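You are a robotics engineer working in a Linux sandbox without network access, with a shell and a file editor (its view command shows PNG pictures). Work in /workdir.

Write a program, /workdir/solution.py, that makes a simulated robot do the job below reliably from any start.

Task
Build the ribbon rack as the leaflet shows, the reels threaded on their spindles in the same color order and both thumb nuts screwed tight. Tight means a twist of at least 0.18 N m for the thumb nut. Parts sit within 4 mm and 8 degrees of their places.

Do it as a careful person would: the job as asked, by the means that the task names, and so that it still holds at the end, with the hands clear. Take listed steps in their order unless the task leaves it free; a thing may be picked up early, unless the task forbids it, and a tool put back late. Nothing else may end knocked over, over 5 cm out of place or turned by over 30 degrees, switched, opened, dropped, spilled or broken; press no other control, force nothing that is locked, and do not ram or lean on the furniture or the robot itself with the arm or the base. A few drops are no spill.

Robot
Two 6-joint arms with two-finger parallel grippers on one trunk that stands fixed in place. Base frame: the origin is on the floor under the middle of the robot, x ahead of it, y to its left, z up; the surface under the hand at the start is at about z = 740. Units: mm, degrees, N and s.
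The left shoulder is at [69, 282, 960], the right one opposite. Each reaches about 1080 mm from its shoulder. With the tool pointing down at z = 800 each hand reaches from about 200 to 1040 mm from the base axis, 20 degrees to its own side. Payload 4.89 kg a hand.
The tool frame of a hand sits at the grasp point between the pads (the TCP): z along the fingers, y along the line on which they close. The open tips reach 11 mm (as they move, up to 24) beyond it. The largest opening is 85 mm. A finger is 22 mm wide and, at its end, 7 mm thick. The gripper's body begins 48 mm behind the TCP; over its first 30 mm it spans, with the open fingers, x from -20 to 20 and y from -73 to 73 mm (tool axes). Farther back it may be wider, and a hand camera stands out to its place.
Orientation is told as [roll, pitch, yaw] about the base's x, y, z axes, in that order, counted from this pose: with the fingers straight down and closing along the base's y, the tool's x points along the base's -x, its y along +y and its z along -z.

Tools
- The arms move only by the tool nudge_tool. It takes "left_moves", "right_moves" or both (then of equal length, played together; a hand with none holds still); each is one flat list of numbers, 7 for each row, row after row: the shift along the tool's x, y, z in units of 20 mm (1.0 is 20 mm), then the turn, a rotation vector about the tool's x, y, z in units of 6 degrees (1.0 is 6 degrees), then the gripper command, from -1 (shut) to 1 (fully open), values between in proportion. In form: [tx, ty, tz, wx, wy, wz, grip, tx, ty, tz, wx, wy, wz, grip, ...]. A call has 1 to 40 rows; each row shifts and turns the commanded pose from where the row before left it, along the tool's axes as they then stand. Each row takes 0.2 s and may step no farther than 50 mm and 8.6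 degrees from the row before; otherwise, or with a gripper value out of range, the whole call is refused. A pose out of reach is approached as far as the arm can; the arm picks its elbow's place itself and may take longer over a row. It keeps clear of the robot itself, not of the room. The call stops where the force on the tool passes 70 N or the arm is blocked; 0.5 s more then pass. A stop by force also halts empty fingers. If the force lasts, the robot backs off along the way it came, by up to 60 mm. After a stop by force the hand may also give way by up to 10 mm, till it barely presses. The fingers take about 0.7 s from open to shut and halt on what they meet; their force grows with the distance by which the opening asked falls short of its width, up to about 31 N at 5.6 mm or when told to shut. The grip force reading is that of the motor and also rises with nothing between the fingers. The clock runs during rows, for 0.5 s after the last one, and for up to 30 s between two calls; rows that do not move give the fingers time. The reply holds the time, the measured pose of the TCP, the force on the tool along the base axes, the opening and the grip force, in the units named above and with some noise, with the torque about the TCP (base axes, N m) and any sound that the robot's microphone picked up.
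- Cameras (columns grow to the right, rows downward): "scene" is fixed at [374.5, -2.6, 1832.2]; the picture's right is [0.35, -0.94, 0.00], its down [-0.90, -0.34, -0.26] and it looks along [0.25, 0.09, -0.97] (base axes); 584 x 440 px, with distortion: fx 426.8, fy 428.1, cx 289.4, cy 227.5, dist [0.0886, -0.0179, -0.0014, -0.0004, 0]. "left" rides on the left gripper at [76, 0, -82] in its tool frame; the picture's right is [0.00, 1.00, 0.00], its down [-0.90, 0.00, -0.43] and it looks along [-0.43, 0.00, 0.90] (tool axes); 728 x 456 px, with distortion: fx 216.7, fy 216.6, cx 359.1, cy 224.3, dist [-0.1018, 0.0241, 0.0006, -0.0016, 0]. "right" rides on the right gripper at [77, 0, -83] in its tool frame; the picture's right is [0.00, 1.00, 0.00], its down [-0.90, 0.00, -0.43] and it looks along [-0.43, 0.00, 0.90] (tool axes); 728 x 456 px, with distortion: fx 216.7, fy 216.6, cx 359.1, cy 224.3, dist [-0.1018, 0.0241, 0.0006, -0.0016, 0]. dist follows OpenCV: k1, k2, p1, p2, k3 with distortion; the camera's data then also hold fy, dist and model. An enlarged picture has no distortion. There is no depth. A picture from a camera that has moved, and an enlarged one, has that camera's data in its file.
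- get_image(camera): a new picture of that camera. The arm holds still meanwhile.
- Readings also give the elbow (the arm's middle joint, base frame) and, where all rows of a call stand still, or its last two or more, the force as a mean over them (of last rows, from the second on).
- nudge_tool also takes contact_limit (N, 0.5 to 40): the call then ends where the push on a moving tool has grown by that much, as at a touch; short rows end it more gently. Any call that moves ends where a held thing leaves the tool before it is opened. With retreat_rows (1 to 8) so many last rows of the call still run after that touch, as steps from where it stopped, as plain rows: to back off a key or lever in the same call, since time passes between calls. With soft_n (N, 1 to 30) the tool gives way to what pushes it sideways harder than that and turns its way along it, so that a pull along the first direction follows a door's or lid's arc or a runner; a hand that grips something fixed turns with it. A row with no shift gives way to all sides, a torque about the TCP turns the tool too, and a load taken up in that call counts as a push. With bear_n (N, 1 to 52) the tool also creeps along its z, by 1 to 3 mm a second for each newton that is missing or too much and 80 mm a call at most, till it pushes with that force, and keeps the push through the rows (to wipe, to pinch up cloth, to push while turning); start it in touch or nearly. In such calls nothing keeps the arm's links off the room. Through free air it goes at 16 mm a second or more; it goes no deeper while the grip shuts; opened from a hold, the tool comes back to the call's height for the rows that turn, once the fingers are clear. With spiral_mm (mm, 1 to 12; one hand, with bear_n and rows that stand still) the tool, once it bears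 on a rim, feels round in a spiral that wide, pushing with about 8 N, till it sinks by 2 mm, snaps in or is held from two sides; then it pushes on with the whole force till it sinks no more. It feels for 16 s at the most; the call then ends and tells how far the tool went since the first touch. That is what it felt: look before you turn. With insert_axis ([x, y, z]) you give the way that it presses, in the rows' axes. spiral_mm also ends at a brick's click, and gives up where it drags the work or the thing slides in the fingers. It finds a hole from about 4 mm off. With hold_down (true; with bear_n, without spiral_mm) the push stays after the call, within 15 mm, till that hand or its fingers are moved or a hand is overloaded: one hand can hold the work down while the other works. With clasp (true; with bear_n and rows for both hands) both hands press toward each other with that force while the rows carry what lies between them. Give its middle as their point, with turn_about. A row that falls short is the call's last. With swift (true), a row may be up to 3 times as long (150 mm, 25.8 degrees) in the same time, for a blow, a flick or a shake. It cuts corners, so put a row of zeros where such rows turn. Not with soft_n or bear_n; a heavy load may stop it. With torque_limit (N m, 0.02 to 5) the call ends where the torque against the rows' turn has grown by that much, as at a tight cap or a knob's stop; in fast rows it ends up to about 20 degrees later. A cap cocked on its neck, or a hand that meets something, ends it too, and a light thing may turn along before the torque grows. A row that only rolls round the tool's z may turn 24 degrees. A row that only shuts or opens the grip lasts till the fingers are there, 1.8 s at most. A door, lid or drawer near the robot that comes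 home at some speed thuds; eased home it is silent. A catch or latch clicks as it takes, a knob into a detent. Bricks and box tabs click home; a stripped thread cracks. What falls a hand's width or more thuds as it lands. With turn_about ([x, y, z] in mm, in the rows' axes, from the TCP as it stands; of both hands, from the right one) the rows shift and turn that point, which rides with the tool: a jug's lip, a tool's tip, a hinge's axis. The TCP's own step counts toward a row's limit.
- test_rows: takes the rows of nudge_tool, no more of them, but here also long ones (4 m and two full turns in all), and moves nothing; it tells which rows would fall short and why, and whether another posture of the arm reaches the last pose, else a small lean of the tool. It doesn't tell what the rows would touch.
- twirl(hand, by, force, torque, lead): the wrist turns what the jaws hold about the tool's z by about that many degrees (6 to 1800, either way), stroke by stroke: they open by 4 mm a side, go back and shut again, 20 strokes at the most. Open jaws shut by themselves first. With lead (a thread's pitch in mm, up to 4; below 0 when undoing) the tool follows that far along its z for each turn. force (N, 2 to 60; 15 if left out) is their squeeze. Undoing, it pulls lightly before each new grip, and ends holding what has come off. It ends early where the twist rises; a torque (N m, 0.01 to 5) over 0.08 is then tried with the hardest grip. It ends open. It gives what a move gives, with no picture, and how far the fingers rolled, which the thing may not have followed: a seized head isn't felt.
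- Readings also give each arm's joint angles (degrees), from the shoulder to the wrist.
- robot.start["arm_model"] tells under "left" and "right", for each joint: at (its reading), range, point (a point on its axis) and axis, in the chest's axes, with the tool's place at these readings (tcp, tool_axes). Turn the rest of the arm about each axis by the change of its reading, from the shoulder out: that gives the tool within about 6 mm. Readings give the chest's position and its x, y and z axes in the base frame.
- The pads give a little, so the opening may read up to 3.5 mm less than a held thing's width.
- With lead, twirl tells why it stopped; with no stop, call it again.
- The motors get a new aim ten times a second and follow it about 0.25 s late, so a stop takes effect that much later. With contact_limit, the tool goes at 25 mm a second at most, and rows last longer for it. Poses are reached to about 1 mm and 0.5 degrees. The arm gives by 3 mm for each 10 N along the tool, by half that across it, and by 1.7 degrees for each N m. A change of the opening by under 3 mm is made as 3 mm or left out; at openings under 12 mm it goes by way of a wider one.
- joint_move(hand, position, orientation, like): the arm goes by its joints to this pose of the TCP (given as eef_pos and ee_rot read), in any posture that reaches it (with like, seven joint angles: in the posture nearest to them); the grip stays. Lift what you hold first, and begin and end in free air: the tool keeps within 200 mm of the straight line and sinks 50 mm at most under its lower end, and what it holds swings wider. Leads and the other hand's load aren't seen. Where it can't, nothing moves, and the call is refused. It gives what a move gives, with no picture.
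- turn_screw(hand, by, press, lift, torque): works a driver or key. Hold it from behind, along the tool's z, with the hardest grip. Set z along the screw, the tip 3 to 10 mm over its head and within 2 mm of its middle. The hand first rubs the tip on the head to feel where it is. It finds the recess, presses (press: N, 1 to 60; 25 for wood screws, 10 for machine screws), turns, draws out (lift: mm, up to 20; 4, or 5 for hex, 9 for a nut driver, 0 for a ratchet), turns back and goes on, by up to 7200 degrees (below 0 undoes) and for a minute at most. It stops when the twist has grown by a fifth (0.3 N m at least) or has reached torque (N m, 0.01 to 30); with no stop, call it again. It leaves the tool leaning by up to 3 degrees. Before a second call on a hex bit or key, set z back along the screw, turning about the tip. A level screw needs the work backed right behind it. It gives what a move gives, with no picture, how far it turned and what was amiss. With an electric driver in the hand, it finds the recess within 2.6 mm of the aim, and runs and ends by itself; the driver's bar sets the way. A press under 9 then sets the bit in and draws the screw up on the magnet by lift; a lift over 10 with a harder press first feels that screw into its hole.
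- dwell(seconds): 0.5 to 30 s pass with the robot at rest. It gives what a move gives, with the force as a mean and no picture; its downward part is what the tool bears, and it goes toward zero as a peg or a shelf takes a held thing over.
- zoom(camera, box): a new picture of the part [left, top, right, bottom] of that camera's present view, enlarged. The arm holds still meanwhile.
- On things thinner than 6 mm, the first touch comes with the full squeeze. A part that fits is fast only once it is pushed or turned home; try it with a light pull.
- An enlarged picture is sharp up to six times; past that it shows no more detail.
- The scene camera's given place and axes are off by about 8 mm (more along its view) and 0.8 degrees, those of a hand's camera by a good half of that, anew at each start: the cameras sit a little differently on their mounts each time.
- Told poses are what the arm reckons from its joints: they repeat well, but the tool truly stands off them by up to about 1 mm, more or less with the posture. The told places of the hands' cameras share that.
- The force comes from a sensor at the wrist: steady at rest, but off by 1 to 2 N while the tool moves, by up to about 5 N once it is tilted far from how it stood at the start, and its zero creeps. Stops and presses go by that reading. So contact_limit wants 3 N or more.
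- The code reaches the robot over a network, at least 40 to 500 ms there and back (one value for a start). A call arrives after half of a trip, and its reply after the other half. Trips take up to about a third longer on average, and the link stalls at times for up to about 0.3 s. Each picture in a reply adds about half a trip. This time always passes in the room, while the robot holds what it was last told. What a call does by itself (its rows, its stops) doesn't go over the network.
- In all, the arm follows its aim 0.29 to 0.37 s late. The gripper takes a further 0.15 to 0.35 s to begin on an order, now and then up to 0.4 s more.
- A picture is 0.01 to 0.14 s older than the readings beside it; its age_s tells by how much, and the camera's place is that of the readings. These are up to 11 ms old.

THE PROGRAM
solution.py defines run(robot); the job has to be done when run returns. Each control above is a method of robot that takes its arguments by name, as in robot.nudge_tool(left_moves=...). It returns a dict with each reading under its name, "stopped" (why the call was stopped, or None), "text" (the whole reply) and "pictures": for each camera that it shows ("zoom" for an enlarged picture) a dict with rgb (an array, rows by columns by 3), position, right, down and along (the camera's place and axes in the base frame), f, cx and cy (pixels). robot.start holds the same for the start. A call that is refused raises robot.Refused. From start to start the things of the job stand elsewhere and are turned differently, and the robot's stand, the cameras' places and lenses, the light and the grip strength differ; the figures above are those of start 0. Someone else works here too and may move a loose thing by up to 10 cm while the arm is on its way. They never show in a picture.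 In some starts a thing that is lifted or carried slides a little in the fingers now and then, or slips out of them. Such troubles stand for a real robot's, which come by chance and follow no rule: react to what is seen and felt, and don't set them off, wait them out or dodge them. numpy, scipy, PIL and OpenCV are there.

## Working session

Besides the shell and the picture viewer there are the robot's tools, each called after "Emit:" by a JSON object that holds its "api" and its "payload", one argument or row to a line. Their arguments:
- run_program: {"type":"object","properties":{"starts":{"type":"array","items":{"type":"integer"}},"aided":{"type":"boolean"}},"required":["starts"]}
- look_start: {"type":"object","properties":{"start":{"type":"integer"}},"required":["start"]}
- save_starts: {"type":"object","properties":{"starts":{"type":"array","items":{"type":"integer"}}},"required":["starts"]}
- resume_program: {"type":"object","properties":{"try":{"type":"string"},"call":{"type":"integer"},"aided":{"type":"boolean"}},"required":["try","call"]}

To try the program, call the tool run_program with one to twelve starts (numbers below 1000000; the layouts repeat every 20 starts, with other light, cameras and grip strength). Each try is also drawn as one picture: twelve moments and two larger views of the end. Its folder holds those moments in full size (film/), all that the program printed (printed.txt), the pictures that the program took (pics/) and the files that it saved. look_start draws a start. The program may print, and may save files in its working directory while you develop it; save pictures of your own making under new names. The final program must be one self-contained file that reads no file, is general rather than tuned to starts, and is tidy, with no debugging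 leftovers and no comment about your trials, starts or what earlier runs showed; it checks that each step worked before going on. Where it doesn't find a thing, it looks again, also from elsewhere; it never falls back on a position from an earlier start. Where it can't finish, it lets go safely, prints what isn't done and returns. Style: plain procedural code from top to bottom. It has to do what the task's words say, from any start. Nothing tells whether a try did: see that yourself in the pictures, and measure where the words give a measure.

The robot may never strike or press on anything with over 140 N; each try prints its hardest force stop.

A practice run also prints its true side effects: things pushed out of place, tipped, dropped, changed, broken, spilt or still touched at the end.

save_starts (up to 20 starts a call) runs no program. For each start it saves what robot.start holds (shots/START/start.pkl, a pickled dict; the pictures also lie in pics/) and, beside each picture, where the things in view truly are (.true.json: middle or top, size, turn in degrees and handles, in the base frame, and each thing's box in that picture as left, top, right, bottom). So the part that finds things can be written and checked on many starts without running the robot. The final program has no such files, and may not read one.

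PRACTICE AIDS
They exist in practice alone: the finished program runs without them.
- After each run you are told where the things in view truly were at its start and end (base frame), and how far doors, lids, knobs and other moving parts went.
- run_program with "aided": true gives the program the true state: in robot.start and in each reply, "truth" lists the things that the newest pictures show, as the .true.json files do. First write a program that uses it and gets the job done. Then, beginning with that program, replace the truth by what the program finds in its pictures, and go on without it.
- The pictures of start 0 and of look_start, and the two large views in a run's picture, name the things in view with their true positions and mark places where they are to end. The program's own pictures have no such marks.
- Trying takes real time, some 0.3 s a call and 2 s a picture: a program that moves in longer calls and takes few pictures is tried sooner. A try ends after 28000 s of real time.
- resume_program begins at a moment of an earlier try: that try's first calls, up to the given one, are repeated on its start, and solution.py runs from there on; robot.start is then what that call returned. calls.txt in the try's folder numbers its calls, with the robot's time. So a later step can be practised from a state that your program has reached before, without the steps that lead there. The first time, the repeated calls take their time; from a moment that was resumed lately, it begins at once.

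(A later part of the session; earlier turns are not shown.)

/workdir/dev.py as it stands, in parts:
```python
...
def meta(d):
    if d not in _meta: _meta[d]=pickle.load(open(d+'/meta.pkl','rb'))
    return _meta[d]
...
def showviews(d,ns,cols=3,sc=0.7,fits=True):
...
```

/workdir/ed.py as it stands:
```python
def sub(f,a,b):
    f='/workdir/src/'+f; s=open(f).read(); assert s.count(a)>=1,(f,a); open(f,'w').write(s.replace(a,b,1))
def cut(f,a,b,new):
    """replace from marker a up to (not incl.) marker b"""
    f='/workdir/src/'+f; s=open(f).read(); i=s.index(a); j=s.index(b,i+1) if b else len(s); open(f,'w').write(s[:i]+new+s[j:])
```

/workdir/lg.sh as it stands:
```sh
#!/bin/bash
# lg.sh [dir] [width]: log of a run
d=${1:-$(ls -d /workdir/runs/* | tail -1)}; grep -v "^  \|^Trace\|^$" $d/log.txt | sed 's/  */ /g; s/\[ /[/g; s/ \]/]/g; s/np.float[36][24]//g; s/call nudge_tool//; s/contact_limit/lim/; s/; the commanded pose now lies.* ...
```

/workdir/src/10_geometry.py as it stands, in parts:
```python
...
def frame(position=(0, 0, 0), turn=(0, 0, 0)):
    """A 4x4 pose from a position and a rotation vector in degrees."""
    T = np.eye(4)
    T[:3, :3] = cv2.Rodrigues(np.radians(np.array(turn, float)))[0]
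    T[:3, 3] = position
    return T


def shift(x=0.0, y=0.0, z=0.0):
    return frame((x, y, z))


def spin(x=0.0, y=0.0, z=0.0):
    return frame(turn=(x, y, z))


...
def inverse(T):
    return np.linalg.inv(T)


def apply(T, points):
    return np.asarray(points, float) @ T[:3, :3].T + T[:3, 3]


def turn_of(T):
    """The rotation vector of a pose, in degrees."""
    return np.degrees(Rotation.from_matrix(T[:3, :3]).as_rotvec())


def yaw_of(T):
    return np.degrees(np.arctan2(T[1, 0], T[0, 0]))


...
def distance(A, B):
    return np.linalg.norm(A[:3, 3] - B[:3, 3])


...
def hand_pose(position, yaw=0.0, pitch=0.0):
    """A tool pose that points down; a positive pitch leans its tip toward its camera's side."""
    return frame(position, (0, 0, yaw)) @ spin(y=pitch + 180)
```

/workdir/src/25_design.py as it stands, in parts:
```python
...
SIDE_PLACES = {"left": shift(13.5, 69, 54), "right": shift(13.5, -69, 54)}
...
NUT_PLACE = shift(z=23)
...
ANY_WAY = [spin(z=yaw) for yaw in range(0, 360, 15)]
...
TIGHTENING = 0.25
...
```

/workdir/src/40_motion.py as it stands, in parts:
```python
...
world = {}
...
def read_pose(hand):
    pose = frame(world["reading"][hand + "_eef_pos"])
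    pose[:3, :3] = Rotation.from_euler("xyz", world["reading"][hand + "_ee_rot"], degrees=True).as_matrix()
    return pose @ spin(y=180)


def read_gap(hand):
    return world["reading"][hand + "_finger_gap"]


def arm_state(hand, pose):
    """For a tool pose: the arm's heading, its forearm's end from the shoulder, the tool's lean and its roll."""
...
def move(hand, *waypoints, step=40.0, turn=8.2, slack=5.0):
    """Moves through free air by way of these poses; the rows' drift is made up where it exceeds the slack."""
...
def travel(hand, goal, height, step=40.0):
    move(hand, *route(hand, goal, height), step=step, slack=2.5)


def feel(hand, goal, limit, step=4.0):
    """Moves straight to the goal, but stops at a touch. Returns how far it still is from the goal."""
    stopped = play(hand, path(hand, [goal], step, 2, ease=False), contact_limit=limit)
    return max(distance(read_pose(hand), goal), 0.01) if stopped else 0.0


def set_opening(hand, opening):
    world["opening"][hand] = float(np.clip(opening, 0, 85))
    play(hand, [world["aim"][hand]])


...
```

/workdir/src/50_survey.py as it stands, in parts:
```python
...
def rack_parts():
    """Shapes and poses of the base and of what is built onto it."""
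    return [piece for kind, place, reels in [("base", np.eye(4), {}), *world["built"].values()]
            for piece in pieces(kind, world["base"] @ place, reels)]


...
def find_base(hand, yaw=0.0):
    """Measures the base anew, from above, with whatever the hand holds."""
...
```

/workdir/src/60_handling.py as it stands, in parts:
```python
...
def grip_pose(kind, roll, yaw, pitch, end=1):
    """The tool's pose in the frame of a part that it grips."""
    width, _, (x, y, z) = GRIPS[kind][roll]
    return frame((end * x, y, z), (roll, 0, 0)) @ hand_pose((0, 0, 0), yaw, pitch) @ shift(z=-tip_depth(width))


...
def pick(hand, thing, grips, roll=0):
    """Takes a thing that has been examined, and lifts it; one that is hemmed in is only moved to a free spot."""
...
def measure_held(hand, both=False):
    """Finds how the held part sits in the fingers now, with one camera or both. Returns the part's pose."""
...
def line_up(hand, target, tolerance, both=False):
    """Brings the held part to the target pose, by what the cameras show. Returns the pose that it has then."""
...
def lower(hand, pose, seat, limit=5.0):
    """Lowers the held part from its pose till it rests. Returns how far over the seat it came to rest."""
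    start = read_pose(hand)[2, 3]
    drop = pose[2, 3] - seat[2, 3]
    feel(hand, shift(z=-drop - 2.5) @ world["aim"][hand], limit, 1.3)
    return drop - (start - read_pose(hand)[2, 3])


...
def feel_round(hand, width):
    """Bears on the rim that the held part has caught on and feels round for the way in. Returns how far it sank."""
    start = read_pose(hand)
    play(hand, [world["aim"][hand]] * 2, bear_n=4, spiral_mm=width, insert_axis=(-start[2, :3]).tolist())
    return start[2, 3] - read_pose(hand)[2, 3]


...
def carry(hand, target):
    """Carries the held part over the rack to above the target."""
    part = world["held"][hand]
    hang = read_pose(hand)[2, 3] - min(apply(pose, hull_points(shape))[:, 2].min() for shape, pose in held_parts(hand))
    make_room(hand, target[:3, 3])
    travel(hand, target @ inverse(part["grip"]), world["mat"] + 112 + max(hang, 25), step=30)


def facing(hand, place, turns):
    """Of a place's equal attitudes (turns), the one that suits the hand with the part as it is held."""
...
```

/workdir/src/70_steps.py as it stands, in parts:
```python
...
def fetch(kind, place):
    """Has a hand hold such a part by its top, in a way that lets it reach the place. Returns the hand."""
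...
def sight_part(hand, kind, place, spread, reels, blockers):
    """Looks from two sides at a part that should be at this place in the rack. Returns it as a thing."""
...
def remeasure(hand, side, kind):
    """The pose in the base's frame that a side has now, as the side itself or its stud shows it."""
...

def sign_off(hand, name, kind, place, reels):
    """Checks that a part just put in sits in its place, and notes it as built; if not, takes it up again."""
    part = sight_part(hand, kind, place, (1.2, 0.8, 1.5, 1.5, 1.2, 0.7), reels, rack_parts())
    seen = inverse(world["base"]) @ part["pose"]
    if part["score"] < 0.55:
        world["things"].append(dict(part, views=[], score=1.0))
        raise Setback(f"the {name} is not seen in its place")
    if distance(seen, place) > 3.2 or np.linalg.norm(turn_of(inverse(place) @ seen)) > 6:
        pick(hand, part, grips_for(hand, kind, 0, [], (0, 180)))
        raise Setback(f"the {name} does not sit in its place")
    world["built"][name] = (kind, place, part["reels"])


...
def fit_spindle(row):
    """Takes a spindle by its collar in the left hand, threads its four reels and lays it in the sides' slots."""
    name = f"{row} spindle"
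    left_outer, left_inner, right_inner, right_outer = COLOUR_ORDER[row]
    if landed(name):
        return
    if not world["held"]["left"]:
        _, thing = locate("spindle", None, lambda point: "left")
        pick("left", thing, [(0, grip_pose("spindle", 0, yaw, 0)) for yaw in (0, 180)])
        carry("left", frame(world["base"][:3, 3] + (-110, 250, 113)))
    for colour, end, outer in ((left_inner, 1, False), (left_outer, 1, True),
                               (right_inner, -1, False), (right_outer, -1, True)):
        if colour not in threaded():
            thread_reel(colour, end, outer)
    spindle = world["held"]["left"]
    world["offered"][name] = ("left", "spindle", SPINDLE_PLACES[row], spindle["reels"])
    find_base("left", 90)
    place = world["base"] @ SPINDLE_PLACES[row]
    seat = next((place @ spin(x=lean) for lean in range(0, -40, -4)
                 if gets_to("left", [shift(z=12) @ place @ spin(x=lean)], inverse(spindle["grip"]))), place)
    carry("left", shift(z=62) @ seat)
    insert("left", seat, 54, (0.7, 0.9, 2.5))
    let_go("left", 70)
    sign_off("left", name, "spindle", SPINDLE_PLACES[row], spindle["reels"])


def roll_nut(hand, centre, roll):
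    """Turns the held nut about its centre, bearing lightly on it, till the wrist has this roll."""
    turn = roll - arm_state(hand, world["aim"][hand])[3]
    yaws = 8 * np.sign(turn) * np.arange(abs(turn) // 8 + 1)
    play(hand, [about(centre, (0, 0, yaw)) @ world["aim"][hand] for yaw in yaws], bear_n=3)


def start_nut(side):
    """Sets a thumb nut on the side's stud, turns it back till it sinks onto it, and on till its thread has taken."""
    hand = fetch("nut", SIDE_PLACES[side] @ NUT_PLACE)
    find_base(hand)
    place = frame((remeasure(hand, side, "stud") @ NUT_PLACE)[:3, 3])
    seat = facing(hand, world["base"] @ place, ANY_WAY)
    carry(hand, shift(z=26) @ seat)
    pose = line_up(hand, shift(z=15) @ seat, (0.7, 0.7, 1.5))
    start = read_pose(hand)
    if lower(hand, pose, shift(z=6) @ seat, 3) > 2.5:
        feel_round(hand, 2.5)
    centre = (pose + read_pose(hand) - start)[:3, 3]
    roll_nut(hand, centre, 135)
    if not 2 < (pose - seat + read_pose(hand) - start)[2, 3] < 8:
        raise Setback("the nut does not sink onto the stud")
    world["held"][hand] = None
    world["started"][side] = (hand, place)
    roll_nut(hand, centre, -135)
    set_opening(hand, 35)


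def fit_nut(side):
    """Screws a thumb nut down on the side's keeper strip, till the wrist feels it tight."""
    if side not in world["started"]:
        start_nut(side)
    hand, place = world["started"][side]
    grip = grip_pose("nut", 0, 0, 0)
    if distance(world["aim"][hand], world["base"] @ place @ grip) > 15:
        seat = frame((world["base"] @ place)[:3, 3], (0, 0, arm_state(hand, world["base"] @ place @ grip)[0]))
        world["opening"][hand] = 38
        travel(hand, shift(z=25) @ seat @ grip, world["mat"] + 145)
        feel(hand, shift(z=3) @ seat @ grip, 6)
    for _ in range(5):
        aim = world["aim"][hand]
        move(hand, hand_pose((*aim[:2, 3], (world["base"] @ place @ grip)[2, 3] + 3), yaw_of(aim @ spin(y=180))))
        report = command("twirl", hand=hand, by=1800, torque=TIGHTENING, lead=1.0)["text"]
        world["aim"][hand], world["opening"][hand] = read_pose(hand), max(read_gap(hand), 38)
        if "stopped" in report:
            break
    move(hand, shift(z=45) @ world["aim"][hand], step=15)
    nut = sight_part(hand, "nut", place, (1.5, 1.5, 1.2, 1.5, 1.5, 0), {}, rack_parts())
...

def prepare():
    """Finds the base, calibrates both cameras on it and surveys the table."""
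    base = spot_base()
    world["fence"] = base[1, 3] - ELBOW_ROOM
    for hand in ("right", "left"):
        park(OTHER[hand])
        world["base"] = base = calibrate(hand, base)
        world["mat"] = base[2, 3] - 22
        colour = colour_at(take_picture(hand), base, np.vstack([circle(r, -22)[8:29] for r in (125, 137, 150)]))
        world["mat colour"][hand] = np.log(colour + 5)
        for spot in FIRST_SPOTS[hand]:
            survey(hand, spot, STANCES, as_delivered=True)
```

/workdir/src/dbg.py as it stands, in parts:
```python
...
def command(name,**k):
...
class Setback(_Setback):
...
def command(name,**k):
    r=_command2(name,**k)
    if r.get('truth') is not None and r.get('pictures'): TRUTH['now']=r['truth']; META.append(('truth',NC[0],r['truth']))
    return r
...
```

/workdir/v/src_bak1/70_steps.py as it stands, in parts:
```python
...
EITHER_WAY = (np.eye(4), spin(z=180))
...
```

```bash
cd /workdir && python3 -c "
from dev import *
d='runs/043_start265'
ns=[x[1] for x in meta(d) if x[0]=='view' and 436<=x[1]<=471]; print(ns)
showviews(d,[440,444,451,452,457,458],3,0.75,False)
"
```

```text
[436, 438, 440, 444, 451, 452, 457, 458, 469, 471]
```

View /workdir/v/m.png

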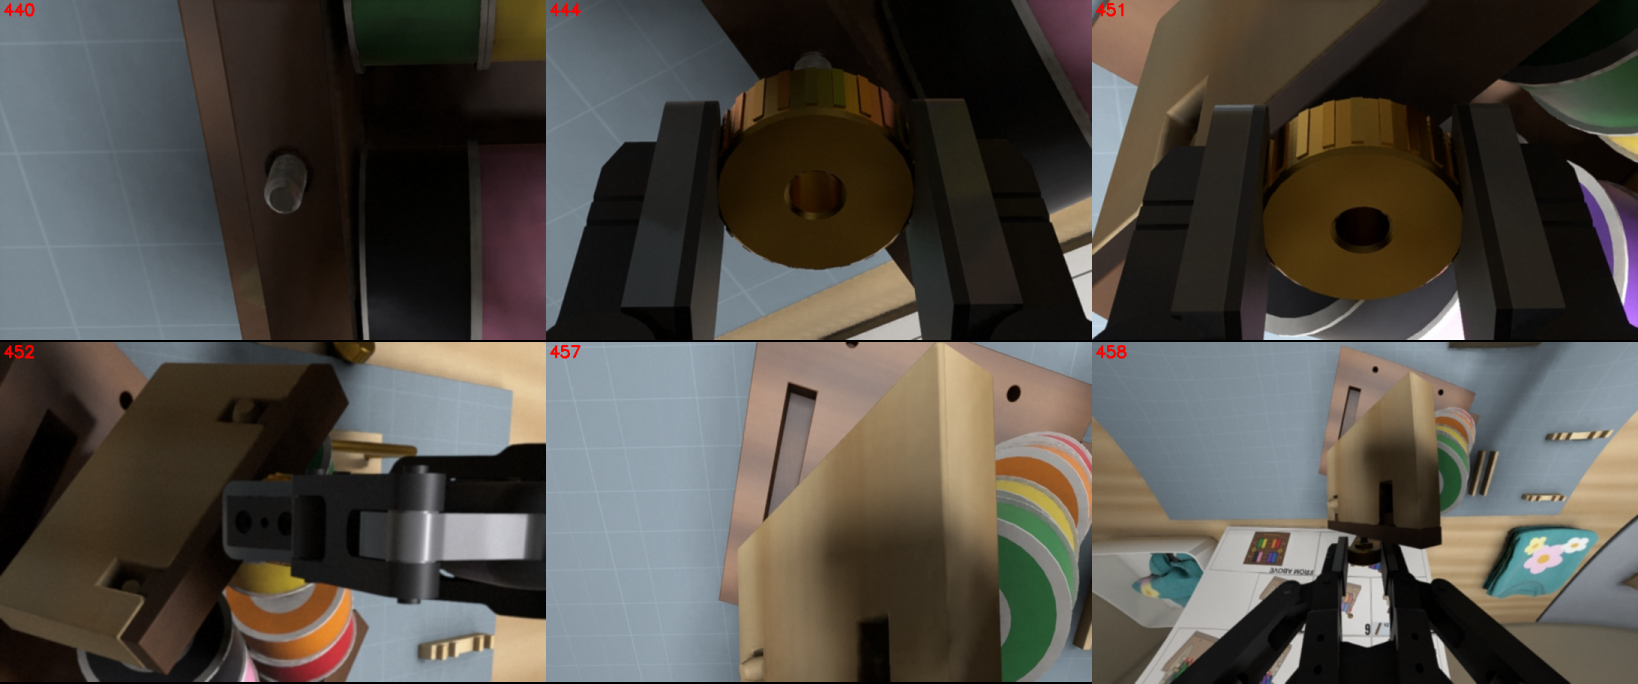

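```bash
cd /workdir && ./lg.sh runs/043_start220 230 | awk '/step 1/{p=1} /step 4/{p=0} p' | head -90
```

```text
[40 104s] === step 1 fit_side ('right',)
[40 104s] landed right side False
[44 116s] examine left side@776,203,820 t0 0.62 -> ('side@775,205,820 t0 0.89', 0.92, 'TE', '[0.1 -0. 0.3]')
[44 116s] choose_grip 14 [-0. 0. -7.46 0. -0. 0.] room 8
[48 132s]  left {'lim': 6} [775.9, 204.8, 811.8] F [-0.1, -0.2, 0.9] gap 30.4 | 
[50 135s] pick left side@775,205,820 t0 0.79 [775.16 204.87 819.81 0.23 0.15 -0.45] gap 16.1 share 0.98
[52 139s] find_base [734.92 49.8 769.55 0. 0. -0.52] 0.99
[55 143s] measure_held left side [-0.21 0.13 8.87 -0.2 0.49 -0.39] 0.95 TE [0.2 -1.2 0.9]
[55 143s] line_up left err [0.56 0.28 0.81] [-0.4 0.29 -0.28]
[56 148s]  left {'lim': 5.0} [748.5, -19.7, 815.8] F [-0.9, -0.3, 0.5] gap 16.1 | row 20: touch
[56 148s] lower high 1.11
[62 156s] sight_part side [0.64 -0.18 -0.06 0.09 -0.57 -0.4] 0.94 TE [0.7 -0.5 -0.]
[62 156s] === step 2 fit_side ('left',)
[62 156s] landed left side False
[66 162s] examine left side@774,263,823 t2 0.54 -> ('side@775,265,820 t0 0.88', 0.9, 'TE', '[0.1 0. 0.3]')
[66 162s] choose_grip 14 [-0. 0. -7.46 0. -0. 0.] room 8
[70 173s]  left {'lim': 6} [776.0, 264.4, 812.0] F [-0.1, -0.2, 1.3] gap 30.4 | 
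[72 176s] pick left side@775,265,820 t0 0.78 [775.22 264.91 819.83 0.2 0.17 -0.51] gap 16.1 share 0.92
[74 180s] find_base [734.83 49.51 769.91 0. 0. -0.54] 0.99
[77 185s] measure_held left side [-0.73 -0.14 8.49 -0.48 -0.12 -0.78] 0.93 TE [-0.2 -1. 0.6]
[79 187s] measure_held left side [-0.77 0.02 8.68 -0.33 0.06 -0.84] 0.92 TE [0.6 -0.6 0.4]
[81 190s] measure_held left side [-0.96 0.11 8.56 -0.45 -0.08 -0.8] 0.93 TE [-0.3 -1.3 0.6]
[83 192s] measure_held left side [-0.95 0.22 8.46 -0.47 -0.11 -0.75] 0.94 TE [0.2 -1. 1.1]
[83 192s] line_up left err [0.16 -0.32 0.65] [-0.07 -0.2 -0.21]
[84 195s]  left {'lim': 5.0} [749.9, 117.8, 831.9] F [-0.7, 0.2, -0.2] gap 16.1 | row 8: touch
[84 195s] lower high 16.45
[85 214s]  left {'bear_n': 4, 'spiral_mm': 2, 'insert_axis': [1.2246169553687175e-16, -0.0069812602979615525, 0.9999756307053949]} [752.5, 120.4, 816.4] F [0.6, 2.8, 1.2] gap 16.1 | the left tool went since the first touch: [2.3, 
[85 214s] LAG left 4.5 [752.5 120.4 816.4 0.53 0.02 0.19] [752.5 120.4 816.4 0.6 -0.01 -1.3]
[85 214s] feel_round 15.5
[87 217s] LAG left 6.0 [752.53 119.85 876.4 0.53 0.02 0.19] [751.1 118.9 876.2 0.6 -0.01 -1.8]
[88 219s] LAG left 6.0 [752.53 119.85 876.4 0.53 0.02 0.19] [751.2 118.8 876.2 0.6 -0.01 -1.8]
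[93 225s] sight_part side [1.22 3.71 -0.07 -0.57 -0.02 -0.92] 0.77 TE [0.2 -0.2 0.3]
[93 225s] choose_grip 14 [-0. 0. -7.46 0. -0. 0.] room 8
[97 233s]  left {'lim': 6} [750.4, 121.9, 816.7] F [-0.3, -0.1, 0.7] gap 30.4 | 
[99 236s] pick left side@750,122,824 t1 0.67 [750.24 122.08 823.84 -0.57 -0.02 -1.46] gap 16.1 share 0.94
[99 236s] SETBACK the left side does not sit in its place
[101 239s] landed left side False
[105 247s] measure_held left side [-0.11 0.05 8.48 1.01 -0.45 0.23] 0.96 TE [-0.6 -0.3 0.6]
[108 254s] find_base [736.67 52.72 769.75 0. 0. -1.26] 1.0
[111 259s] measure_held left side [0.37 0.05 8.67 0.54 -0.34 -0.3] 0.92 TE [0.3 -0.5 1.2]
[113 261s] measure_held left side [0.53 -0.08 8.55 0.56 -0.27 -0.3] 0.89 TE [0.3 -0.7 0.9]
[115 264s] measure_held left side [0.24 0.05 8.85 0.52 -0.27 -0.31] 0.92 TE [-0. -0.1 1.6]
[117 266s] measure_held left side [0.36 -0.09 8.75 0.47 -0.31 -0.39] 0.92 TE [0.5 -1. 1.3]
[117 266s] line_up left err [-0.32 -0.28 0.1] [-0.33 -0.3 0.28]
[118 271s]  left {'lim': 5.0} [751.5, 121.1, 816.6] F [-0.6, 0.8, 0.9] gap 16.1 | row 19: touch
[118 271s] lower high 1.6
[124 279s] sight_part side [-0.25 -0.19 0.95 -0.18 -0.4 0.03] 0.85 TE [-0.4 -0.9 1.2]
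[124 279s] === step 3 fit_spindle ('back',)
[124 279s] landed back spindle False
[128 285s] examine left spindle@764,384,764 t0 0.76 -> ('spindle@765,386,765 t0 0.85', 0.84, 'TE', '[0.5 0.1 -0.1]')
[128 285s] choose_grip 2 [0. -0. 12.49 0. -0. 180.] room 8
[132 298s]  left {'lim': 6} [765.9, 385.7, 777.8] F [-0.3, -1.0, 1.3] gap 30.4 | 
[134 301s] pick left spindle@765,386,765 t0 0.75 [765.46 386.15 764.92 0.15 -0. 179.26] gap 17.2 share 0.93
[135 308s]  left {} [627.2, 304.4, 894.9] F [-0.4, 0.2, 0.9] gap 17.2 | left hand out of reach, approached as far as the arm can: row 30 (row 30: joint 6 at its end (1 is at the shoulder); short by 3.0 mm and 3.0 degrees)
[135 308s] LAG left 8.6 [626.2 303.08 895.38 0.26 -0.47 179.86] [627.2 304.4 894.9 0.45 -0.48 177.]
[135 308s] SETBACK the left hand did not get there: it is out of reach
[136 309s] landed back spindle False
[137 313s] LAG right 4.9 [864.62 -266.8 880.74 -27.72 7.06 -5.08] [862.7 -263.1 878.1 -27.53 7.26 -4.54]
[138 315s] LAG right 4.9 [864.62 -266.8 880.74 -27.72 7.06 -5.08] [862.7 -263.1 878.1 -27.53 7.26 -4.54]
[142 319s] examine right reel/purple@786,-326,771 t0 0.87 -> ('reel/purple@787,-325,770 t0 1.07', 1.11, 'TE', '[-0.1 -0.1 0.5]', 0.03, 0.33)
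[142 319s] choose_grip 96 [5.16 0. 3.27 0. 15. 0.] room 8
[146 327s]  right {'lim': 6} [792.3, -324.9, 774.2] F [-0.1, 0.2, 0.1] gap 67.1 | 
[148 331s] pick right reel/purple@787,-325,770 t0 0.97 [786.92 -325.08 770.49 -0.16 0.08 0.] gap 55.7 share 0.99
[153 341s] measure_held left spindle [-0.08 0.35 -11.84 -0.86 -0.49 179.57] 0.91 TE [-0.4 -0.7 1.1]
[153 341s] line_up left err [0.95 0.62 2.03] [0.35 -0.3 -0.12]
[155 344s] measure_held right reel [-3.25 0.24 -3.81 0.23 -15.31 -0.06] 0.92 TE [-0.6 -0.2 1.5]
[157 348s]  right {'lim': 6} [578.7, 18.1, 887.0] F [0.0, -1.0, -0.8] gap 55.7 | 
[158 352s]  right {'lim': 7} [605.0, 63.8, 887.0] F [0.7, -1.0, -0.1] gap 55.7 | 
[162 356s] measure_held left spindle [-0.12 0.56 -11.82 -1.34 -0.49 179.29] 0.9 TE [-0.5 -0.6 1.1] pur0.9
[167 365s] examine right reel/blue@633,-246,770 t0 0.81 -> ('reel/blue@634,-246,770 t0 1.06', 1.1, 'TE', '[0. -0.3 -0.]', 0.03, 0.35)
[167 365s] choose_grip 96 [5.16 0. 3.27 0. 15. 0.] room 8
[171 373s]  right {'lim': 6} [638.9, -246.0, 773.9] F [0.0, -0.6, 0.2] gap 67.1 | 
[173 377s] pick right reel/blue@634,-246,770 t0 0.96 [634.05 -246.23 769.98 -0.19 0.06 0.] gap 56.8 share 0.98
[178 383s] measure_held left spindle [0. 0.62 -11.38 -2.29 -0.54 179.22] 0.92 TE [-0.5 -0.8 1.9] pur0.9
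[178 383s] line_up left err [0.85 0.46 1.1] [0.29 -0.24 0.25]
[180 386s] measure_held right reel [-2.71 0.66 -3.56 0.3 -15.34 -0.06] 0.92 TE [-0.5 0.1 1.2]
[182 391s]  right {'lim': 6} [579.5, 17.6, 886.9] F [0.2, -0.8, 0.0] gap 56.8 | 
[183 393s]  right {'lim': 7} [595.7, 45.6, 886.1] F [-0.1, -0.6, -0.5] gap 56.8 | 
[184 395s]  right {'lim': 4} [599.1, 50.9, 886.1] F [0.1, -1.3, -0.5] gap 56.8 | row 7: touch
[188 400s] measure_held left spindle [-0.44 0.58 -11.13 -2.06 -0.54 179.17] 0.89 TE [-0.2 -0.5 1.7] pur0.9 blu0.9
[194 412s] examine right reel/pink@698,-131,771 t0 0.82 -> ('reel/pink@700,-130,770 t0 1.06', 1.11, 'TE', '[-0.2 0.2 0.5]', 0.08, 0.48)
[194 412s] choose_grip 96 [4.99 1.34 3.27 -1.96 14.91 14.91] room 8
[198 420s]  right {'lim': 6} [704.9, -128.9, 774.3] F [0.0, -0.3, 0.0] gap 67.1 | 
[200 424s] pick right reel/pink@700,-130,770 t0 0.96 [699.79 -129.84 770.49 0.18 0.03 0.] gap 54.8 share 0.98
[205 436s] measure_held left spindle [0.16 -0.81 -11.84 -1.73 -0.27 179.47] 0.92 TE [-1.1 -0.7 0.8] pur0.9 blu0.9
[205 436s] line_up left err [0.22 0.6 0.25] [-0.21 0.04 0.88]
[207 438s] measure_held right reel [-3.25 0.69 -4.21 -0.08 -15.21 -0.09] 0.93 TE [-0.9 -0.4 1.4]
[209 443s]  right {'lim': 6} [580.3, 16.9, 886.5] F [0.3, -0.7, -0.2] gap 54.8 | 
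[210 446s]  right {'lim': 7} [605.1, 62.4, 886.8] F [0.1, -1.3, 0.1] gap 54.8 | 
[214 451s] measure_held left spindle [0.18 -0.63 -11.87 -1.81 -0.25 179.53] 0.92 TE [-1. -0.9 0.5] pur0.9 blu0.9 pin1.0
```

```bash
cd /workdir && cat src/50_survey.py
```

```text
# ---------------------------------------------------------------- finding the things

def leanings(hand, point):
    """Ever larger turns about the point, that bring a hand over it toward its shoulder or off the wall."""
    outward = unit((point - world["shoulder"][hand]) * [1, 1, 0])
    return [about(point, lean * np.cross(way, (0, 0, 1))) for lean in range(0, 56, 4)
            for way in (outward, (0, -1, 0), unit(outward - (0, 1, 0)))]


def viewpoint(hand, point, away, yaw=0.0, pitch=0.0, slant=10.0, tilt=(0, 0, 0)):
    """A pose over all the things to look at the point from; it leans as far as the arm's reach asks."""
    for leaning in leanings(hand, point):
        for more in range(0, 200, 10):
            pose = leaning @ about(point, tilt) @ looking_at(point, away + more, yaw, pitch, slant)
            if pose[2, 3] > world["mat"] + 130:
                if reachable(hand, pose):
                    return pose
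                break
    raise Setback(f"the {hand} hand cannot look at {np.round(point)}")


def park(hand):
    """Takes the hand out of the other one's way."""
    goal = hand_pose((430, SIGN[hand] * 390, world["mat"] + 240))
    if distance(world["aim"][hand], goal) > 5:
        travel(hand, goal, world["mat"] + 170)


def spot_base():
    """The rough pose of the base, from the first pictures or else from new ones."""
    views = list(world["lens"].values())
    for place in (None, (650, 100), (650, -150), (500, 0), (800, 0), (650, 350), (650, -400)):
        if place:
            hand = "left" if place[1] >= 0 else "right"
            park(OTHER[hand])
            travel(hand, viewpoint(hand, (*place, world["mat"]), 400), world["mat"] + 240)
            views = [take_picture(hand)]
        yaws = np.arange(-180, 180, 2) if place else np.arange(-20, 21, 2)
        found = [hit for view in views for hit in search(
            view, SHAPES["base"], np.eye(4), world["mat"] + 22, view["tool"][:2, 3] + (80, 0), 400, yaws)]
        score, pose = max(found, key=lambda hit: hit[0], default=(0, None))
        if score > (0.5 if place else 0.58):
            return pose
    raise Setback("the base is nowhere to be seen")


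def calibrate(hand, base):
    """Finds how the hand's camera truly sits, from views of the base. Returns the base's pose."""
    shape = SHAPES["base"]
    corners = [a for a, b in shape["lines"][:4]]
    world["correction"][hand] = np.eye(4)
    views, seen = [], []
    for away, yaw, pitch in ((330, 0, 8), (230, 0, -22), (240, -80, 20), (225, 0, 12), (240, 80, 20), (235, 80, -15)):
        travel(hand, viewpoint(hand, base[:3, 3], away, SIGN[hand] * yaw, pitch), base[2, 3] + 120)
        view = close_up(hand, apply(base, corners), 20)
        hits = search(view, shape, np.eye(4), base[2, 3], base[:2, 3], 180, yaw_of(base) + np.arange(-4, 5))
        if hits:
            pose, share = fit([view], shape, hits[0][1], (4, 4, 8, 0.5, 0.5, 1), 8)
            pose, share = fit([view], shape, pose, (2, 2, 2, 0.5, 0.5, 0.5), 3)
            if share > 0.7:
                views.append(view)
                seen.append(pose)
    if len(views) < 5:
        raise Setback(f"the {hand} camera did not see the base well")

    def arrange(q):
        pose = base @ frame(q[6:9], (0, 0, q[9]))
        return [(view, shape, view["pose"] @ inverse(view["pose"] @ frame(q[:3], q[3:6])) @ pose) for view in views]

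    def misfit(q):
        return np.ravel([apply(entry[2], corners) - apply(fitted, corners) for entry, fitted in zip(arrange(q), seen)])

    rough = least_squares(misfit, np.zeros(10)).x
    fine, hits = solve(lambda q: arrange(rough + q), [2, 2, 3, 0.4, 0.4, 0.4, 2, 2, 2, 0.5], 3)
    if np.concatenate(hits).mean() < 0.8:
        raise Setback(f"the views of the {hand} camera do not agree")
    q = rough + fine
    world["correction"][hand] = frame(q[:3], q[3:6])
    return base @ frame(q[6:9], (0, 0, q[9]))


def gap_to(shape, pose, points):
    """The distance from the nearest of the points to the shape's solids (below zero inside)."""
    points = apply(inverse(pose), points)
    beyond = [np.maximum(low - points, points - high) for low, high in shape["boxes"]]
    for axis, centre, radius, half in shape["rods"]:
        offset = points - centre
        beyond.append(np.stack([np.linalg.norm(np.delete(offset, axis, 1), axis=1) - radius,
                                np.abs(offset[:, axis]) - half], 1))
    return min((np.linalg.norm(np.maximum(b, 0), axis=1) + np.minimum(b.max(1), 0)).min() for b in beyond)


def core_points(shape):
    """A few points well inside the shape's solids."""
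    points = [low + k * (high - low) for low, high in shape["boxes"] for k in (0.3, 0.5, 0.7)]
    for axis, centre, radius, half in shape["rods"]:
        size = np.where(np.arange(3) == axis, half, radius)
        points += [centre + 0.6 * size * way for way in np.vstack([np.eye(3), -np.eye(3)])]
    return np.array(points)


def hull_points(shape):
    """The corners of boxes round the shape's solids."""
    boxes = list(shape["boxes"])
    for axis, centre, radius, half in shape["rods"] + [(*ring, 0) for ring in shape["rings"]]:
        size = np.where(np.arange(3) == axis, half, radius)
        boxes.append((centre - size, centre + size))
    return np.array([np.where(corner, low, high) for low, high in boxes for corner in np.ndindex(2, 2, 2)])


def rack_parts():
    """Shapes and poses of the base and of what is built onto it."""
    return [piece for kind, place, reels in [("base", np.eye(4), {}), *world["built"].values()]
            for piece in pieces(kind, world["base"] @ place, reels)]


def pieces(kind, pose, reels):
    """Shapes and poses of a part and of the reels (colour: the x of its middle) that hang on it."""
    return [(SHAPES[kind], pose)] + [(SHAPES["reel"], shift(z=-1.5) @ pose @ shift(x + 11) @ spin(y=90))
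                                     for x in reels.values()]


def held_parts(*hands):
    """Shapes and poses of what these hands hold."""
    return [piece for hand, part in world["held"].items() if part and hand in hands
            for piece in pieces(part["kind"], read_pose(hand) @ part["grip"], part["reels"])]


def threaded():
    """The colours of the reels that hang on a spindle, in the rack or in a hand."""
    loads = [reels for _, _, reels in world["built"].values()]
    loads += [part["reels"] for part in world["held"].values() if part]
    return [colour for reels in loads for colour in reels]


def over_base(point):
    return gap_to(SHAPES["base"], world["base"], [(*point[:2], world["base"][2, 3])]) < 15


def outside_rack(kind, pose):
    """Whether such a part could be at this pose without being one that is built in, or inside one."""
    points = apply(pose, core_points(SHAPES[kind]))
    return all(gap_to(shape, place, points) > -2 and (shape is not SHAPES[kind] or distance(place, pose) > 15)
               for shape, place in rack_parts())


def in_holder(thing):
    """Whether a thing stands in the holder that it came in."""
    pose = thing["pose"]
    return (thing["kind"] in HOLDERS and pose[2, 2] > 0.9 and pose[2, 3] > world["mat"] + 13
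            and distance(pose, world["base"]) > 130)


def ribbon_misfit(views, pose):
    """How far a reel's ring is from each ribbon colour, by the light it takes from the reel's least glaring white."""
    seen = [(colour_at(view, pose, circle(10.5)), colour_at(view, pose, circle(20))) for view in views]
    seen = [pair for pair in seen if pair[0] is not None and pair[1] is not None]
    if not seen:
        return None
    white, ring = min(seen, key=lambda pair: max(pair[0].max(), 235))
    taken = 1 - (ring + 1) / (white + 1)
    return {name: np.hypot(np.linalg.norm(unit(taken) - unit(1 - np.array(colour))),
                           0.4 * (np.linalg.norm(taken) - np.linalg.norm(1 - np.array(colour))))
            for name, colour in RIBBONS.items()}


def looks_like(kind, view, pose):
    """Whether the colours at this pose suit such a part, or are too washed out to tell."""
    along = np.linspace(-1, 1, 9)[:, None] * [1, 0, 0]
    body = core_points(SHAPES[kind])
    probes = {"reel": (circle(10.5), circle(20)), "hoop": (35 * along,) * 2,
              "nut": (circle(8.5, -4.7), circle(0.8, -14 * (pose[2, 2] < 0))),
              "spindle": (np.vstack([30 * along + (50, 0, 0), 30 * along - (50, 0, 0)]), 10 * along)}
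    first, second = (colour_at(view, pose, points) for points in probes.get(kind, (body, body)))
    if first is None or second is None:
        return False
    if second.min() > WASHED_OUT or kind not in ("reel", "nut") and second.max() > 248:
        return True
    red, yellow = tint(view, first)
    if kind == "reel" and pose[2, 2] < 0.5:
        before, ribbon, after = (colour_at(view, shift(z=26) @ pose, 5 * along + (x, 0, -11)) for x in (-42, 0, 42))
        return all(beside is not None and np.abs(np.log((beside + 8) / (ribbon + 8))).max() > 0.25
                   for beside in (before, after)) if ribbon is not None else False
    if kind == "reel":
        return (first / (second + 1)).max() > 1.06
    if kind == "nut":
        return red + yellow > 0.7 or (abs(pose[2, 2]) > 0.5 and first.sum() > 1.1 * second.sum())
    if kind == "spindle":
        return first[1] > 1.15 * second[1] and tint(view, second).sum() > 0.25
    if kind == "keeper":
        return red > 0.1 and red > 0.7 * yellow
    return red + yellow > (0.3 if kind == "hoop" else 0.15)


def shows_face(view, pose):
    """Whether the view shows a reel's face at this pose: a white ring all round inside a coloured one."""
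    facing = unit(apply(inverse(pose), view["pose"][:3, 3]) + (0, 0, 11))[2]
    white, ring = (sample(view, project(view, apply(pose, circle(radius, -22 * (facing < 0))))[None])[0].min(1)
                   for radius in (10.5, 20))
    return abs(facing) > 0.25 and np.percentile(white, 25) > 1.08 * np.percentile(ring, 75)


def over_mat(view, points):
    """The share of these points under which the view shows the mat's colour."""
    colours = sample(view, project(view, points * [1, 1, 0] + [0, 0, world["mat"]])[None])[0]
    return np.mean(tint(view, colours).sum(1) < 0.25)


def in_own_axes(attitude, spread):
    """Turns a spread along some axes into one along the axes of a thing that has this attitude among them."""
    return np.sqrt(np.square(np.reshape(spread, (2, 3))) @ attitude[:3, :3] ** 2).ravel()


def settle(views, shape, pose, blockers):
    """Fits a shape that rests on the mat, on the table beside it or on something else, level or leaning.

    Returns the share of its outline that fits, less a doubt about odd ways to rest, its pose and that pose's spread."""
    hull = apply(pose, hull_points(shape)) - pose[:3, 3]
    on_mat = over_mat(views[0], pose[:3, 3] + hull + 9 * unit(hull * [1, 1, 0])) > 0.8
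    sight, stereo = unit(pose[:3, 3] - views[0]["pose"][:3, 3]), len(views) > 1
    level, leaning, steep = (in_own_axes(spin(z=-yaw_of(pose)) @ pose, spread) for spread in (LEVEL, LEANING, STEEP))
    trials = [(0, level, 0)] + [(8, level, 0.02), (4, leaning, 0.07)] * (stereo or not on_mat)
    trials += [(-3, leaning, 0.1), (-12, leaning, 0.1)] + [(sink, steep, 0.1) for sink in (-10, 8)] * stereo
    if 0.1 < abs(pose[2, 2]) < 0.9:
        trials = [(sink, leaning, 0.07) for sink in (0, 5, -5)]
    best = (0, None, None)
    for sink, spread, doubt in trials:
        if best[0] < (0.88 if sink > 0 or stereo else 0.7) - doubt:
            fitted = frame(sight * sink / -sight[2]) @ pose
            if spread is steep:
                for reach in (14, 8):
                    fitted, _ = fit(views, shape, fitted, steep, reach, blockers)
                spread = leaning
            fitted, share = fit(views, shape, fitted, spread, 4, blockers)
            best = max(best, (share - doubt, fitted, spread), key=lambda trial: trial[0])
    for _ in range(2 * (stereo and best[0] > 0.5 and (best[2] is leaning or best[0] < 0.8))):
        fitted, share = fit(views, shape, best[1], 2 * leaning, 4, blockers)
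        best = max(best, (share - 0.07, fitted, leaning), key=lambda trial: trial[0])
    return best


def out_of_sight(view, shape, pose):
    """The share of a shape's outline that lies behind the rack or outside the view."""
    points = apply(pose, outline(shape, apply(inverse(pose), view["pose"][:3, 3]), 3.0)[0])
    return np.mean(behind(view, points, rack_parts(), 0.8) | ~in_picture(view, project(view, points), 3))


def candidates(view, kind, stance, floor, centre, size):
    """The likeliest places (score, pose) of such a part in this stance on a floor, within the square."""
    attitude, height, band, yaws = stance
    shape = SHAPES[kind]
    count = 1 if band < 2 else int(np.ceil(size / 60))
    steps = (2 * np.arange(count) + 1 - count) * size / count
    hits = [hit for x in steps for y in steps for hit in search(
        view, shape, attitude, floor + height, centre[:2] + (x, y), size / count + 30 * (count > 1), yaws, band)]
    hits = [(score, pose) for score, pose in sorted(hits, key=lambda hit: -hit[0])
            if score > 0.4 and looks_like(kind, view, pose) and outside_rack(kind, pose)
            and (floor == world["mat"] or over_base(apply(pose, core_points(shape).mean(0))))]
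    return [hit for hit in hits if hit[0] > 0.5 * hits[0][0]][:10 if kind == "reel" and band < 2 else 4]


def detect(views, kind, centre, size, as_delivered=False):
    """The things of this kind that the views show within the square around the centre, the surest first."""
    view, base, found = views[0], world["base"][:3, 3], []
    areas = [(world["mat"], centre, size)]
    if not as_delivered and np.abs(centre[:2] - base[:2]).max() < size + 80:
        floors = (base[2], base[2] + RACK_HEIGHT) if world["built"] else (base[2],)
        areas += [(floor, centre, size) if size < 130 else (floor, base, 130) for floor in floors]
    for stance in STANCES[kind][:1 if as_delivered else None]:
        for score, pose in (hit for area in areas for hit in candidates(view, kind, stance, *area)):
            share, pose, spread = settle(views, SHAPES[kind], pose, rack_parts())
            if share < 0.35 or not outside_rack(kind, pose):
                continue
            faced = kind == "reel" and any(shows_face(each, pose) for each in views)
            share += 0.12 * faced - 0.6 * max(out_of_sight(view, SHAPES[kind], pose) - 0.2, 0)
            if share > 0.47 and (faced or kind != "reel" or pose[2, 2] > 0.6):
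                slant = np.hypot(*unit(pose[:3, 3] - view["pose"][:3, 3])[:2])
                found.append({"kind": kind, "pose": pose, "spread": spread, "share": share, "reels": {},
                              "score": (score + 3 * share) / 4 - 0.1 * slant, "views": views[:2 * len(views) - 2],
                              "misfit": ribbon_misfit(views, pose) if kind == "reel" and pose[2, 2] > 0.6 else None})
    return sorted(found, key=lambda thing: -thing["score"])


def overlap(thing, other):
    return any(gap_to(SHAPES[a["kind"]], a["pose"], apply(b["pose"], core_points(SHAPES[b["kind"]]))) < 2
               for a, b in ((thing, other), (other, thing)))


def remember(found):
    """Adds things to those that lie about; one gives way to a surer one of its kind, or a much surer other one."""
    kept = []
    for thing in sorted(world["things"] + found, key=lambda thing: -thing["score"]):
        rivals = [other for other in kept if other["kind"] == thing["kind"] or other["score"] > thing["score"] + 0.12]
        if thing["score"] > 0.5 and not any(overlap(thing, other) for other in rivals):
            kept.append(thing)
    world["things"] = kept


def survey(hand, spot, kinds, as_delivered=False):
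    """Looks down on this spot (from the base's middle) for things of these kinds."""
    point = world["base"][:3, 3] + (*spot, -22)
    make_room(hand, point)
    travel(hand, viewpoint(hand, point, 320, 0, 10), world["mat"] + 150)
    view = take_picture(hand)
    remember([thing for kind in kinds for thing in detect([view], kind, point + (-30, 0, 0), 250, as_delivered)])


def make_room(hand, point):
    """Sends the other hand aside if it is near the point."""
    other = OTHER[hand]
    pose = world["aim"][other]
    short = 290 - SIGN[other] * (pose[1, 3] - point[1])
    if short > 0 and not world["held"][other]:
        park(other)
        pose = world["aim"][other]
        short = 290 - SIGN[other] * (pose[1, 3] - point[1])
    aside = [shift(y=SIGN[other] * way) @ pose for way in np.arange(short, 0, -20)]
    aside = [pose for pose in aside if reachable(other, pose)]
    if aside:
        move(other, aside[0], step=30)


def on_rim(thing):
    return thing["kind"] in ("reel", "nut") and abs(thing["pose"][2, 2]) < 0.71


def middle_of(thing):
    return apply(thing["pose"], hull_points(SHAPES[thing["kind"]]).mean(0))


def tries_at(thing):
    """How often a look at this thing's place has come to nothing since the last part was gripped."""
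    return sum(np.linalg.norm(place - middle_of(thing)) < 20 for place in world["tried"])


def likeliest(kind, colour, least=0.0):
    """The known thing that most likely is the part asked for, or None; one that has fallen goes before its twin."""
    things = [thing for thing in world["things"] if thing["kind"] == kind and tries_at(thing) < 3]
    if colour:
        lying = [thing for thing in things if thing["misfit"]]
        wanted = [name for name in RIBBONS if name not in threaded()]
        costs = np.array([[thing["misfit"][name] - thing["score"] for name in wanted] for thing in lying])
        pairs = zip(*linear_sum_assignment(costs.reshape(len(lying), len(wanted))))
        things = [lying[i] for i, j in pairs if wanted[j] == colour] or [t for t in things if not t["misfit"]]

    def promise(thing):
        fallen = any(np.linalg.norm(place - middle_of(thing)) < 130 for place in world["fallen"])
        return thing["score"] - 0.1 * on_rim(thing) - 0.08 * tries_at(thing) + 0.3 * (fallen and not in_holder(thing))

    return max((thing for thing in things if promise(thing) > least), key=promise, default=None)


def forget(thing):
    world["things"] = [other for other in world["things"] if other is not thing]


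def examine(hand, thing):
    """A close look at a thing, from above and from across it, and from elsewhere on another try.

    Returns the thing as it is, or None if it is not there."""
    kind, along, tries = thing["kind"], thing["pose"][:3, 0], tries_at(thing)
    hull = apply(thing["pose"], hull_points(SHAPES[kind]))
    point, size = hull.mean(0), np.ptp(hull, axis=0).max()
    heading = arm_state(hand, hand_pose(point))[0] + 40 * SIGN[hand] * (tries == 2)
    inward = np.sign(np.cross(along, (0, 0, 1)) @ (np.array([0, 0.5 * world["shoulder"][hand][1], 0]) - point))
    forget(thing)
    world["tried"].append(point)
    make_room(hand, point)
    views = []
    for tilt in ((28, -20, 36)[tries] * inward * along, (0, 0, 0)):
        travel(hand, viewpoint(hand, point, 140 + 0.5 * size, heading, 8, 5, tilt), world["mat"] + 135)
        views.insert(0, close_up(hand, hull, 18 + 8 * tries))
    found = []
    for order in (views, views[::-1]):
        if not found or found[0]["share"] < 0.95:
            found += [other for other in detect(order, kind, point, 25 + 0.5 * size)
                      if other["share"] > 0.72 - 0.03 * tries and np.linalg.norm((middle_of(other) - point)[:2]) < 22]
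            found = sorted(found, key=lambda other: -other["share"])[:1]
    if not found or on_rim(found[0]) and abs(found[0]["pose"][:3, 0] @ along) < 0.7:
        remember(found or detect([take_picture(hand)], kind, point, 150))
        return None
    if not on_rim(found[0]):
        world["tried"].pop()
    world["things"] = [other for other in world["things"] if not overlap(other, found[0])] + found
    return found[0]


def room_at(points, spared):
    """The distance from these points to the nearest thing but the spared one."""
    parts = [(SHAPES[thing["kind"]], thing["pose"]) for thing in world["things"]
             if thing is not spared and thing["score"] > 0.65] + world["holders"] + rack_parts()
    low = points[points[:, 2] < max(world["mat"] + 115, points[0, 2] + 1)]
    return min([gap_to(*part, low) for part in parts if np.linalg.norm(part[1][:3, 3] - low[0]) < 250], default=99)


def locate(kind, colour, choose_hand):
    """Finds a part that lies ready to be gripped, and looks at it closely. Returns the hand that looked and it.

    It tries the places that it knows, then surveys the table spot by spot, and at last tries the doubtful places."""
    left_free = not world["held"]["left"]
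    surveys = [(spot, 0.62, 3) for spot in SEARCH_SPOTS if left_free or spot[1] <= 200]
    for spot, least, looks in [(None, 0.5, 6), *surveys, (None, 0.35, 10)]:
        if spot:
            survey("left" if left_free and spot[1] > -60 else "right", spot, [kind])
        for _ in range(looks):
            known = likeliest(kind, colour, least)
            if not known:
                break
            hand = choose_hand(middle_of(known))
            thing = examine(hand, known)
            if thing and on_rim(thing):
                lay_flat(hand, thing)
            elif thing and (not colour or thing is likeliest(kind, colour)):
                return hand, thing
    world["tried"] = []
    raise Setback(f"no {colour + ' ' if colour else ''}{kind} was found", weight=4)


def find_base(hand, yaw=0.0):
    """Measures the base anew, from above, with whatever the hand holds."""
    shape = SHAPES["base"]
    corners = [a for a, b in shape["lines"][:4]]
    for attempt in range(3):
        base = world["base"]
        point = apply(base, (-10, 0, 0))
        make_room(hand, point)
        pose = viewpoint(hand, point, 265, yaw_of(base) + yaw, 0, 2 if world["held"][hand] else 10)
        travel(hand, pose, world["mat"] + 185, step=30)
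        view = close_up(hand, apply(base, corners), 12)
        blockers = rack_parts()[1:] + held_parts(hand)
        base, share = fit([view], shape, base, (2, 2, 0.7, 0, 0, 0.7), 5, blockers)
        if share > 0.72:
            world["base"] = base
            return view
        hits = search(take_picture(hand), shape, np.eye(4), base[2, 3], base[:2, 3], 290,
                      yaw_of(base) + np.arange(-60, 61, 2))
        if hits:
            world["base"] = hits[0][1]
    raise Setback("the base cannot be made out")
```

```bash
cd /workdir && cp -r src src_bak_1224_2300 && cat ed.py && cat > e53.py <<'E'
from ed import *
cut('src/70_steps.py','def start_nut(side):','def prepare():','''def start_nut(side):
    """Sets a thumb nut on the side's stud, turns it back till it sinks onto it, and on till its thread has taken."""
    hand = fetch("nut", SIDE_PLACES[side] @ NUT_PLACE)
    find_base(hand)
    place = frame((remeasure(hand, side, "stud") @ NUT_PLACE)[:3, 3])
    seat = facing(hand, world["base"] @ place, ANY_WAY)
    carry(hand, shift(z=26) @ seat)
    world["started"][side] = (hand, place)
    pose = line_up(hand, shift(z=15) @ seat, (0.7, 0.7, 1.5))
    start = read_pose(hand)
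    if lower(hand, pose, shift(z=6) @ seat, 3) > 2.5:
        feel_round(hand, 2.5)
    centre = (pose + read_pose(hand) - start)[:3, 3]
    roll_nut(hand, centre, 135)
    # The nut may creep in the pads as it turns, so the camera tells how far it has sunk.
    if (measure_held(hand) - seat)[2, 3] > 8.5:
        raise Setback("the nut does not sink onto the stud")
    world["held"][hand] = None
    roll_nut(hand, centre, -135)
    set_opening(hand, 35)


def sight_nut(side):
    """Checks that there is a nut on the side's stud. Returns how far over its seat it is."""
    hand, place = world["started"][side]
    nut = sight_part(hand, "nut", place, (1.5, 1.5, 1.2, 1.5, 1.5, 0), {}, rack_parts())
    if nut["score"] < 0.6:
        del world["started"][side]
        raise Setback(f"the {side} nut is not on the stud")
    x, y, height = (inverse(world["base"]) @ nut["pose"] - place)[:3, 3]
    world["started"][side] = (hand, shift(x, y) @ place)
    return height


def fit_nut(side):
    """Screws a thumb nut down on the side's keeper strip, till the wrist feels it tight."""
    if side in world["started"] and not any(world["held"].values()):
        sight_nut(side)
    else:
        start_nut(side)
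    hand, place = world["started"][side]
    spot = apply(world["base"] @ place @ grip_pose("nut", 0, 0, 0), (0, 0, -3))
    if np.linalg.norm(world["aim"][hand][:3, 3] - spot) > 15:
        around = hand_pose(spot, arm_state(hand, hand_pose(spot))[0])
        world["opening"][hand] = 38
        travel(hand, shift(z=25) @ around, world["mat"] + 145)
        feel(hand, around, 6)
    for _ in range(5):
        aim = world["aim"][hand]
        move(hand, hand_pose((*aim[:2, 3], spot[2]), yaw_of(aim @ spin(y=180))))
        report = command("twirl", hand=hand, by=1800, torque=TIGHTENING, lead=1.0)["text"]
        world["aim"][hand], world["opening"][hand] = read_pose(hand), max(read_gap(hand), 38)
        if "stopped" in report:
            break
    set_opening(hand, world["opening"][hand])
    move(hand, shift(z=45) @ world["aim"][hand], step=15)
    if sight_nut(side) > 2.5 or "torque asked for" not in report:
        raise Setback(f"the {side} nut is not tight")
    world["built"][f"{side} nut"] = ("nut", place, {})


def prepare():''')
sub('src/70_steps.py','''        carry("left", frame(world["base"][:3, 3] + (-110, 250, 113)))''','''        carry("left", facing("left", frame(world["base"][:3, 3] + (-110, 250, 113)), EITHER_WAY))''')
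sub('src/70_steps.py','''    seen = inverse(world["base"]) @ part["pose"]
    if part["score"] < 0.55:
        world["things"].append(dict(part, views=[], score=1.0))
        raise Setback(f"the {name} is not seen in its place")
    if distance(seen, place) > 3.2 or np.linalg.norm(turn_of(inverse(place) @ seen)) > 6:
        pick(''','''    if part["score"] < 0.55:
        world["things"].append(dict(part, views=[], score=1.0))
        raise Setback(f"the {name} is not seen in its place")
    if not sits(part, place):
        find_base(hand)
    if not sits(part, place):
        pick(''')
sub('src/70_steps.py','''def sign_off(hand''','''def sits(part, place):
    """Whether a part is at this place in the rack, well within what the task allows."""
    error = inverse(world["base"] @ place) @ part["pose"]
    return np.linalg.norm(error[:3, 3]) < 3.2 and np.linalg.norm(turn_of(error)) < 6


def sign_off(hand''')
E
python3 e53.py; grep -n "def prepare" -B3 -A2 src/70_steps.py; grep -h "twirl" runs/0[34]*/log.txt | sed 's/.*| //' | sed 's/[0-9.]\+/N/g' | sort | uniq -c
```

```text
def sub(f,a,b):
    f='/workdir/src/'+f; s=open(f).read(); assert s.count(a)>=1,(f,a); open(f,'w').write(s.replace(a,b,1))
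def cut(f,a,b,new):
    """replace from marker a up to (not incl.) marker b"""
    f='/workdir/src/'+f; s=open(f).read(); i=s.index(a); j=s.index(b,i+1) if b else len(s); open(f,'w').write(s[:i]+new+s[j:])
303-    world["built"][f"{side} nut"] = ("nut", place, {})
304-
305-
306:def prepare():
307-    """Finds the base, calibrates both cameras on it and surveys the table."""
308-    base = spot_base()
    100 fingers rolled: N / strokes: N
     52 fingers rolled: N / strokes: N / stopped: the twist at the wrist rose to the torque asked forTraceback (most recent call last):
  File "/workdir/e53.py", line 2, in <module>
    cut('src/70_steps.py','def start_nut(side):','def prepare():','''def start_nut(side):
    ~~~^^^^^^^^^^^^^^^^^^^^^^^^^^^^^^^^^^^^^^^^^^^^^^^^^^^^^^^^^^^^^^^^^^^^^^^^^^^^^^^^^^
        """Sets a thumb nut on the side's stud, turns it back till it sinks onto it, and on till its thread has taken."""
        ^^^^^^^^^^^^^^^^^^^^^^^^^^^^^^^^^^^^^^^^^^^^^^^^^^^^^^^^^^^^^^^^^^^^^^^^^^^^^^^^^^^^^^^^^^^^^^^^^^^^^^^^^^^^^^^^^
    ...<58 lines>...
    
    
    def prepare():''')
    ^^^^^^^^^^^^^^^^^^
  File "/workdir/ed.py", line 5, in cut
    f='/workdir/src/'+f; s=open(f).read(); i=s.index(a); j=s.index(b,i+1) if b else len(s); open(f,'w').write(s[:i]+new+s[j:])
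                           ~~~~^^^
FileNotFoundError: [Errno 2] No such file or directory: '/workdir/src/src/70_steps.py'
```

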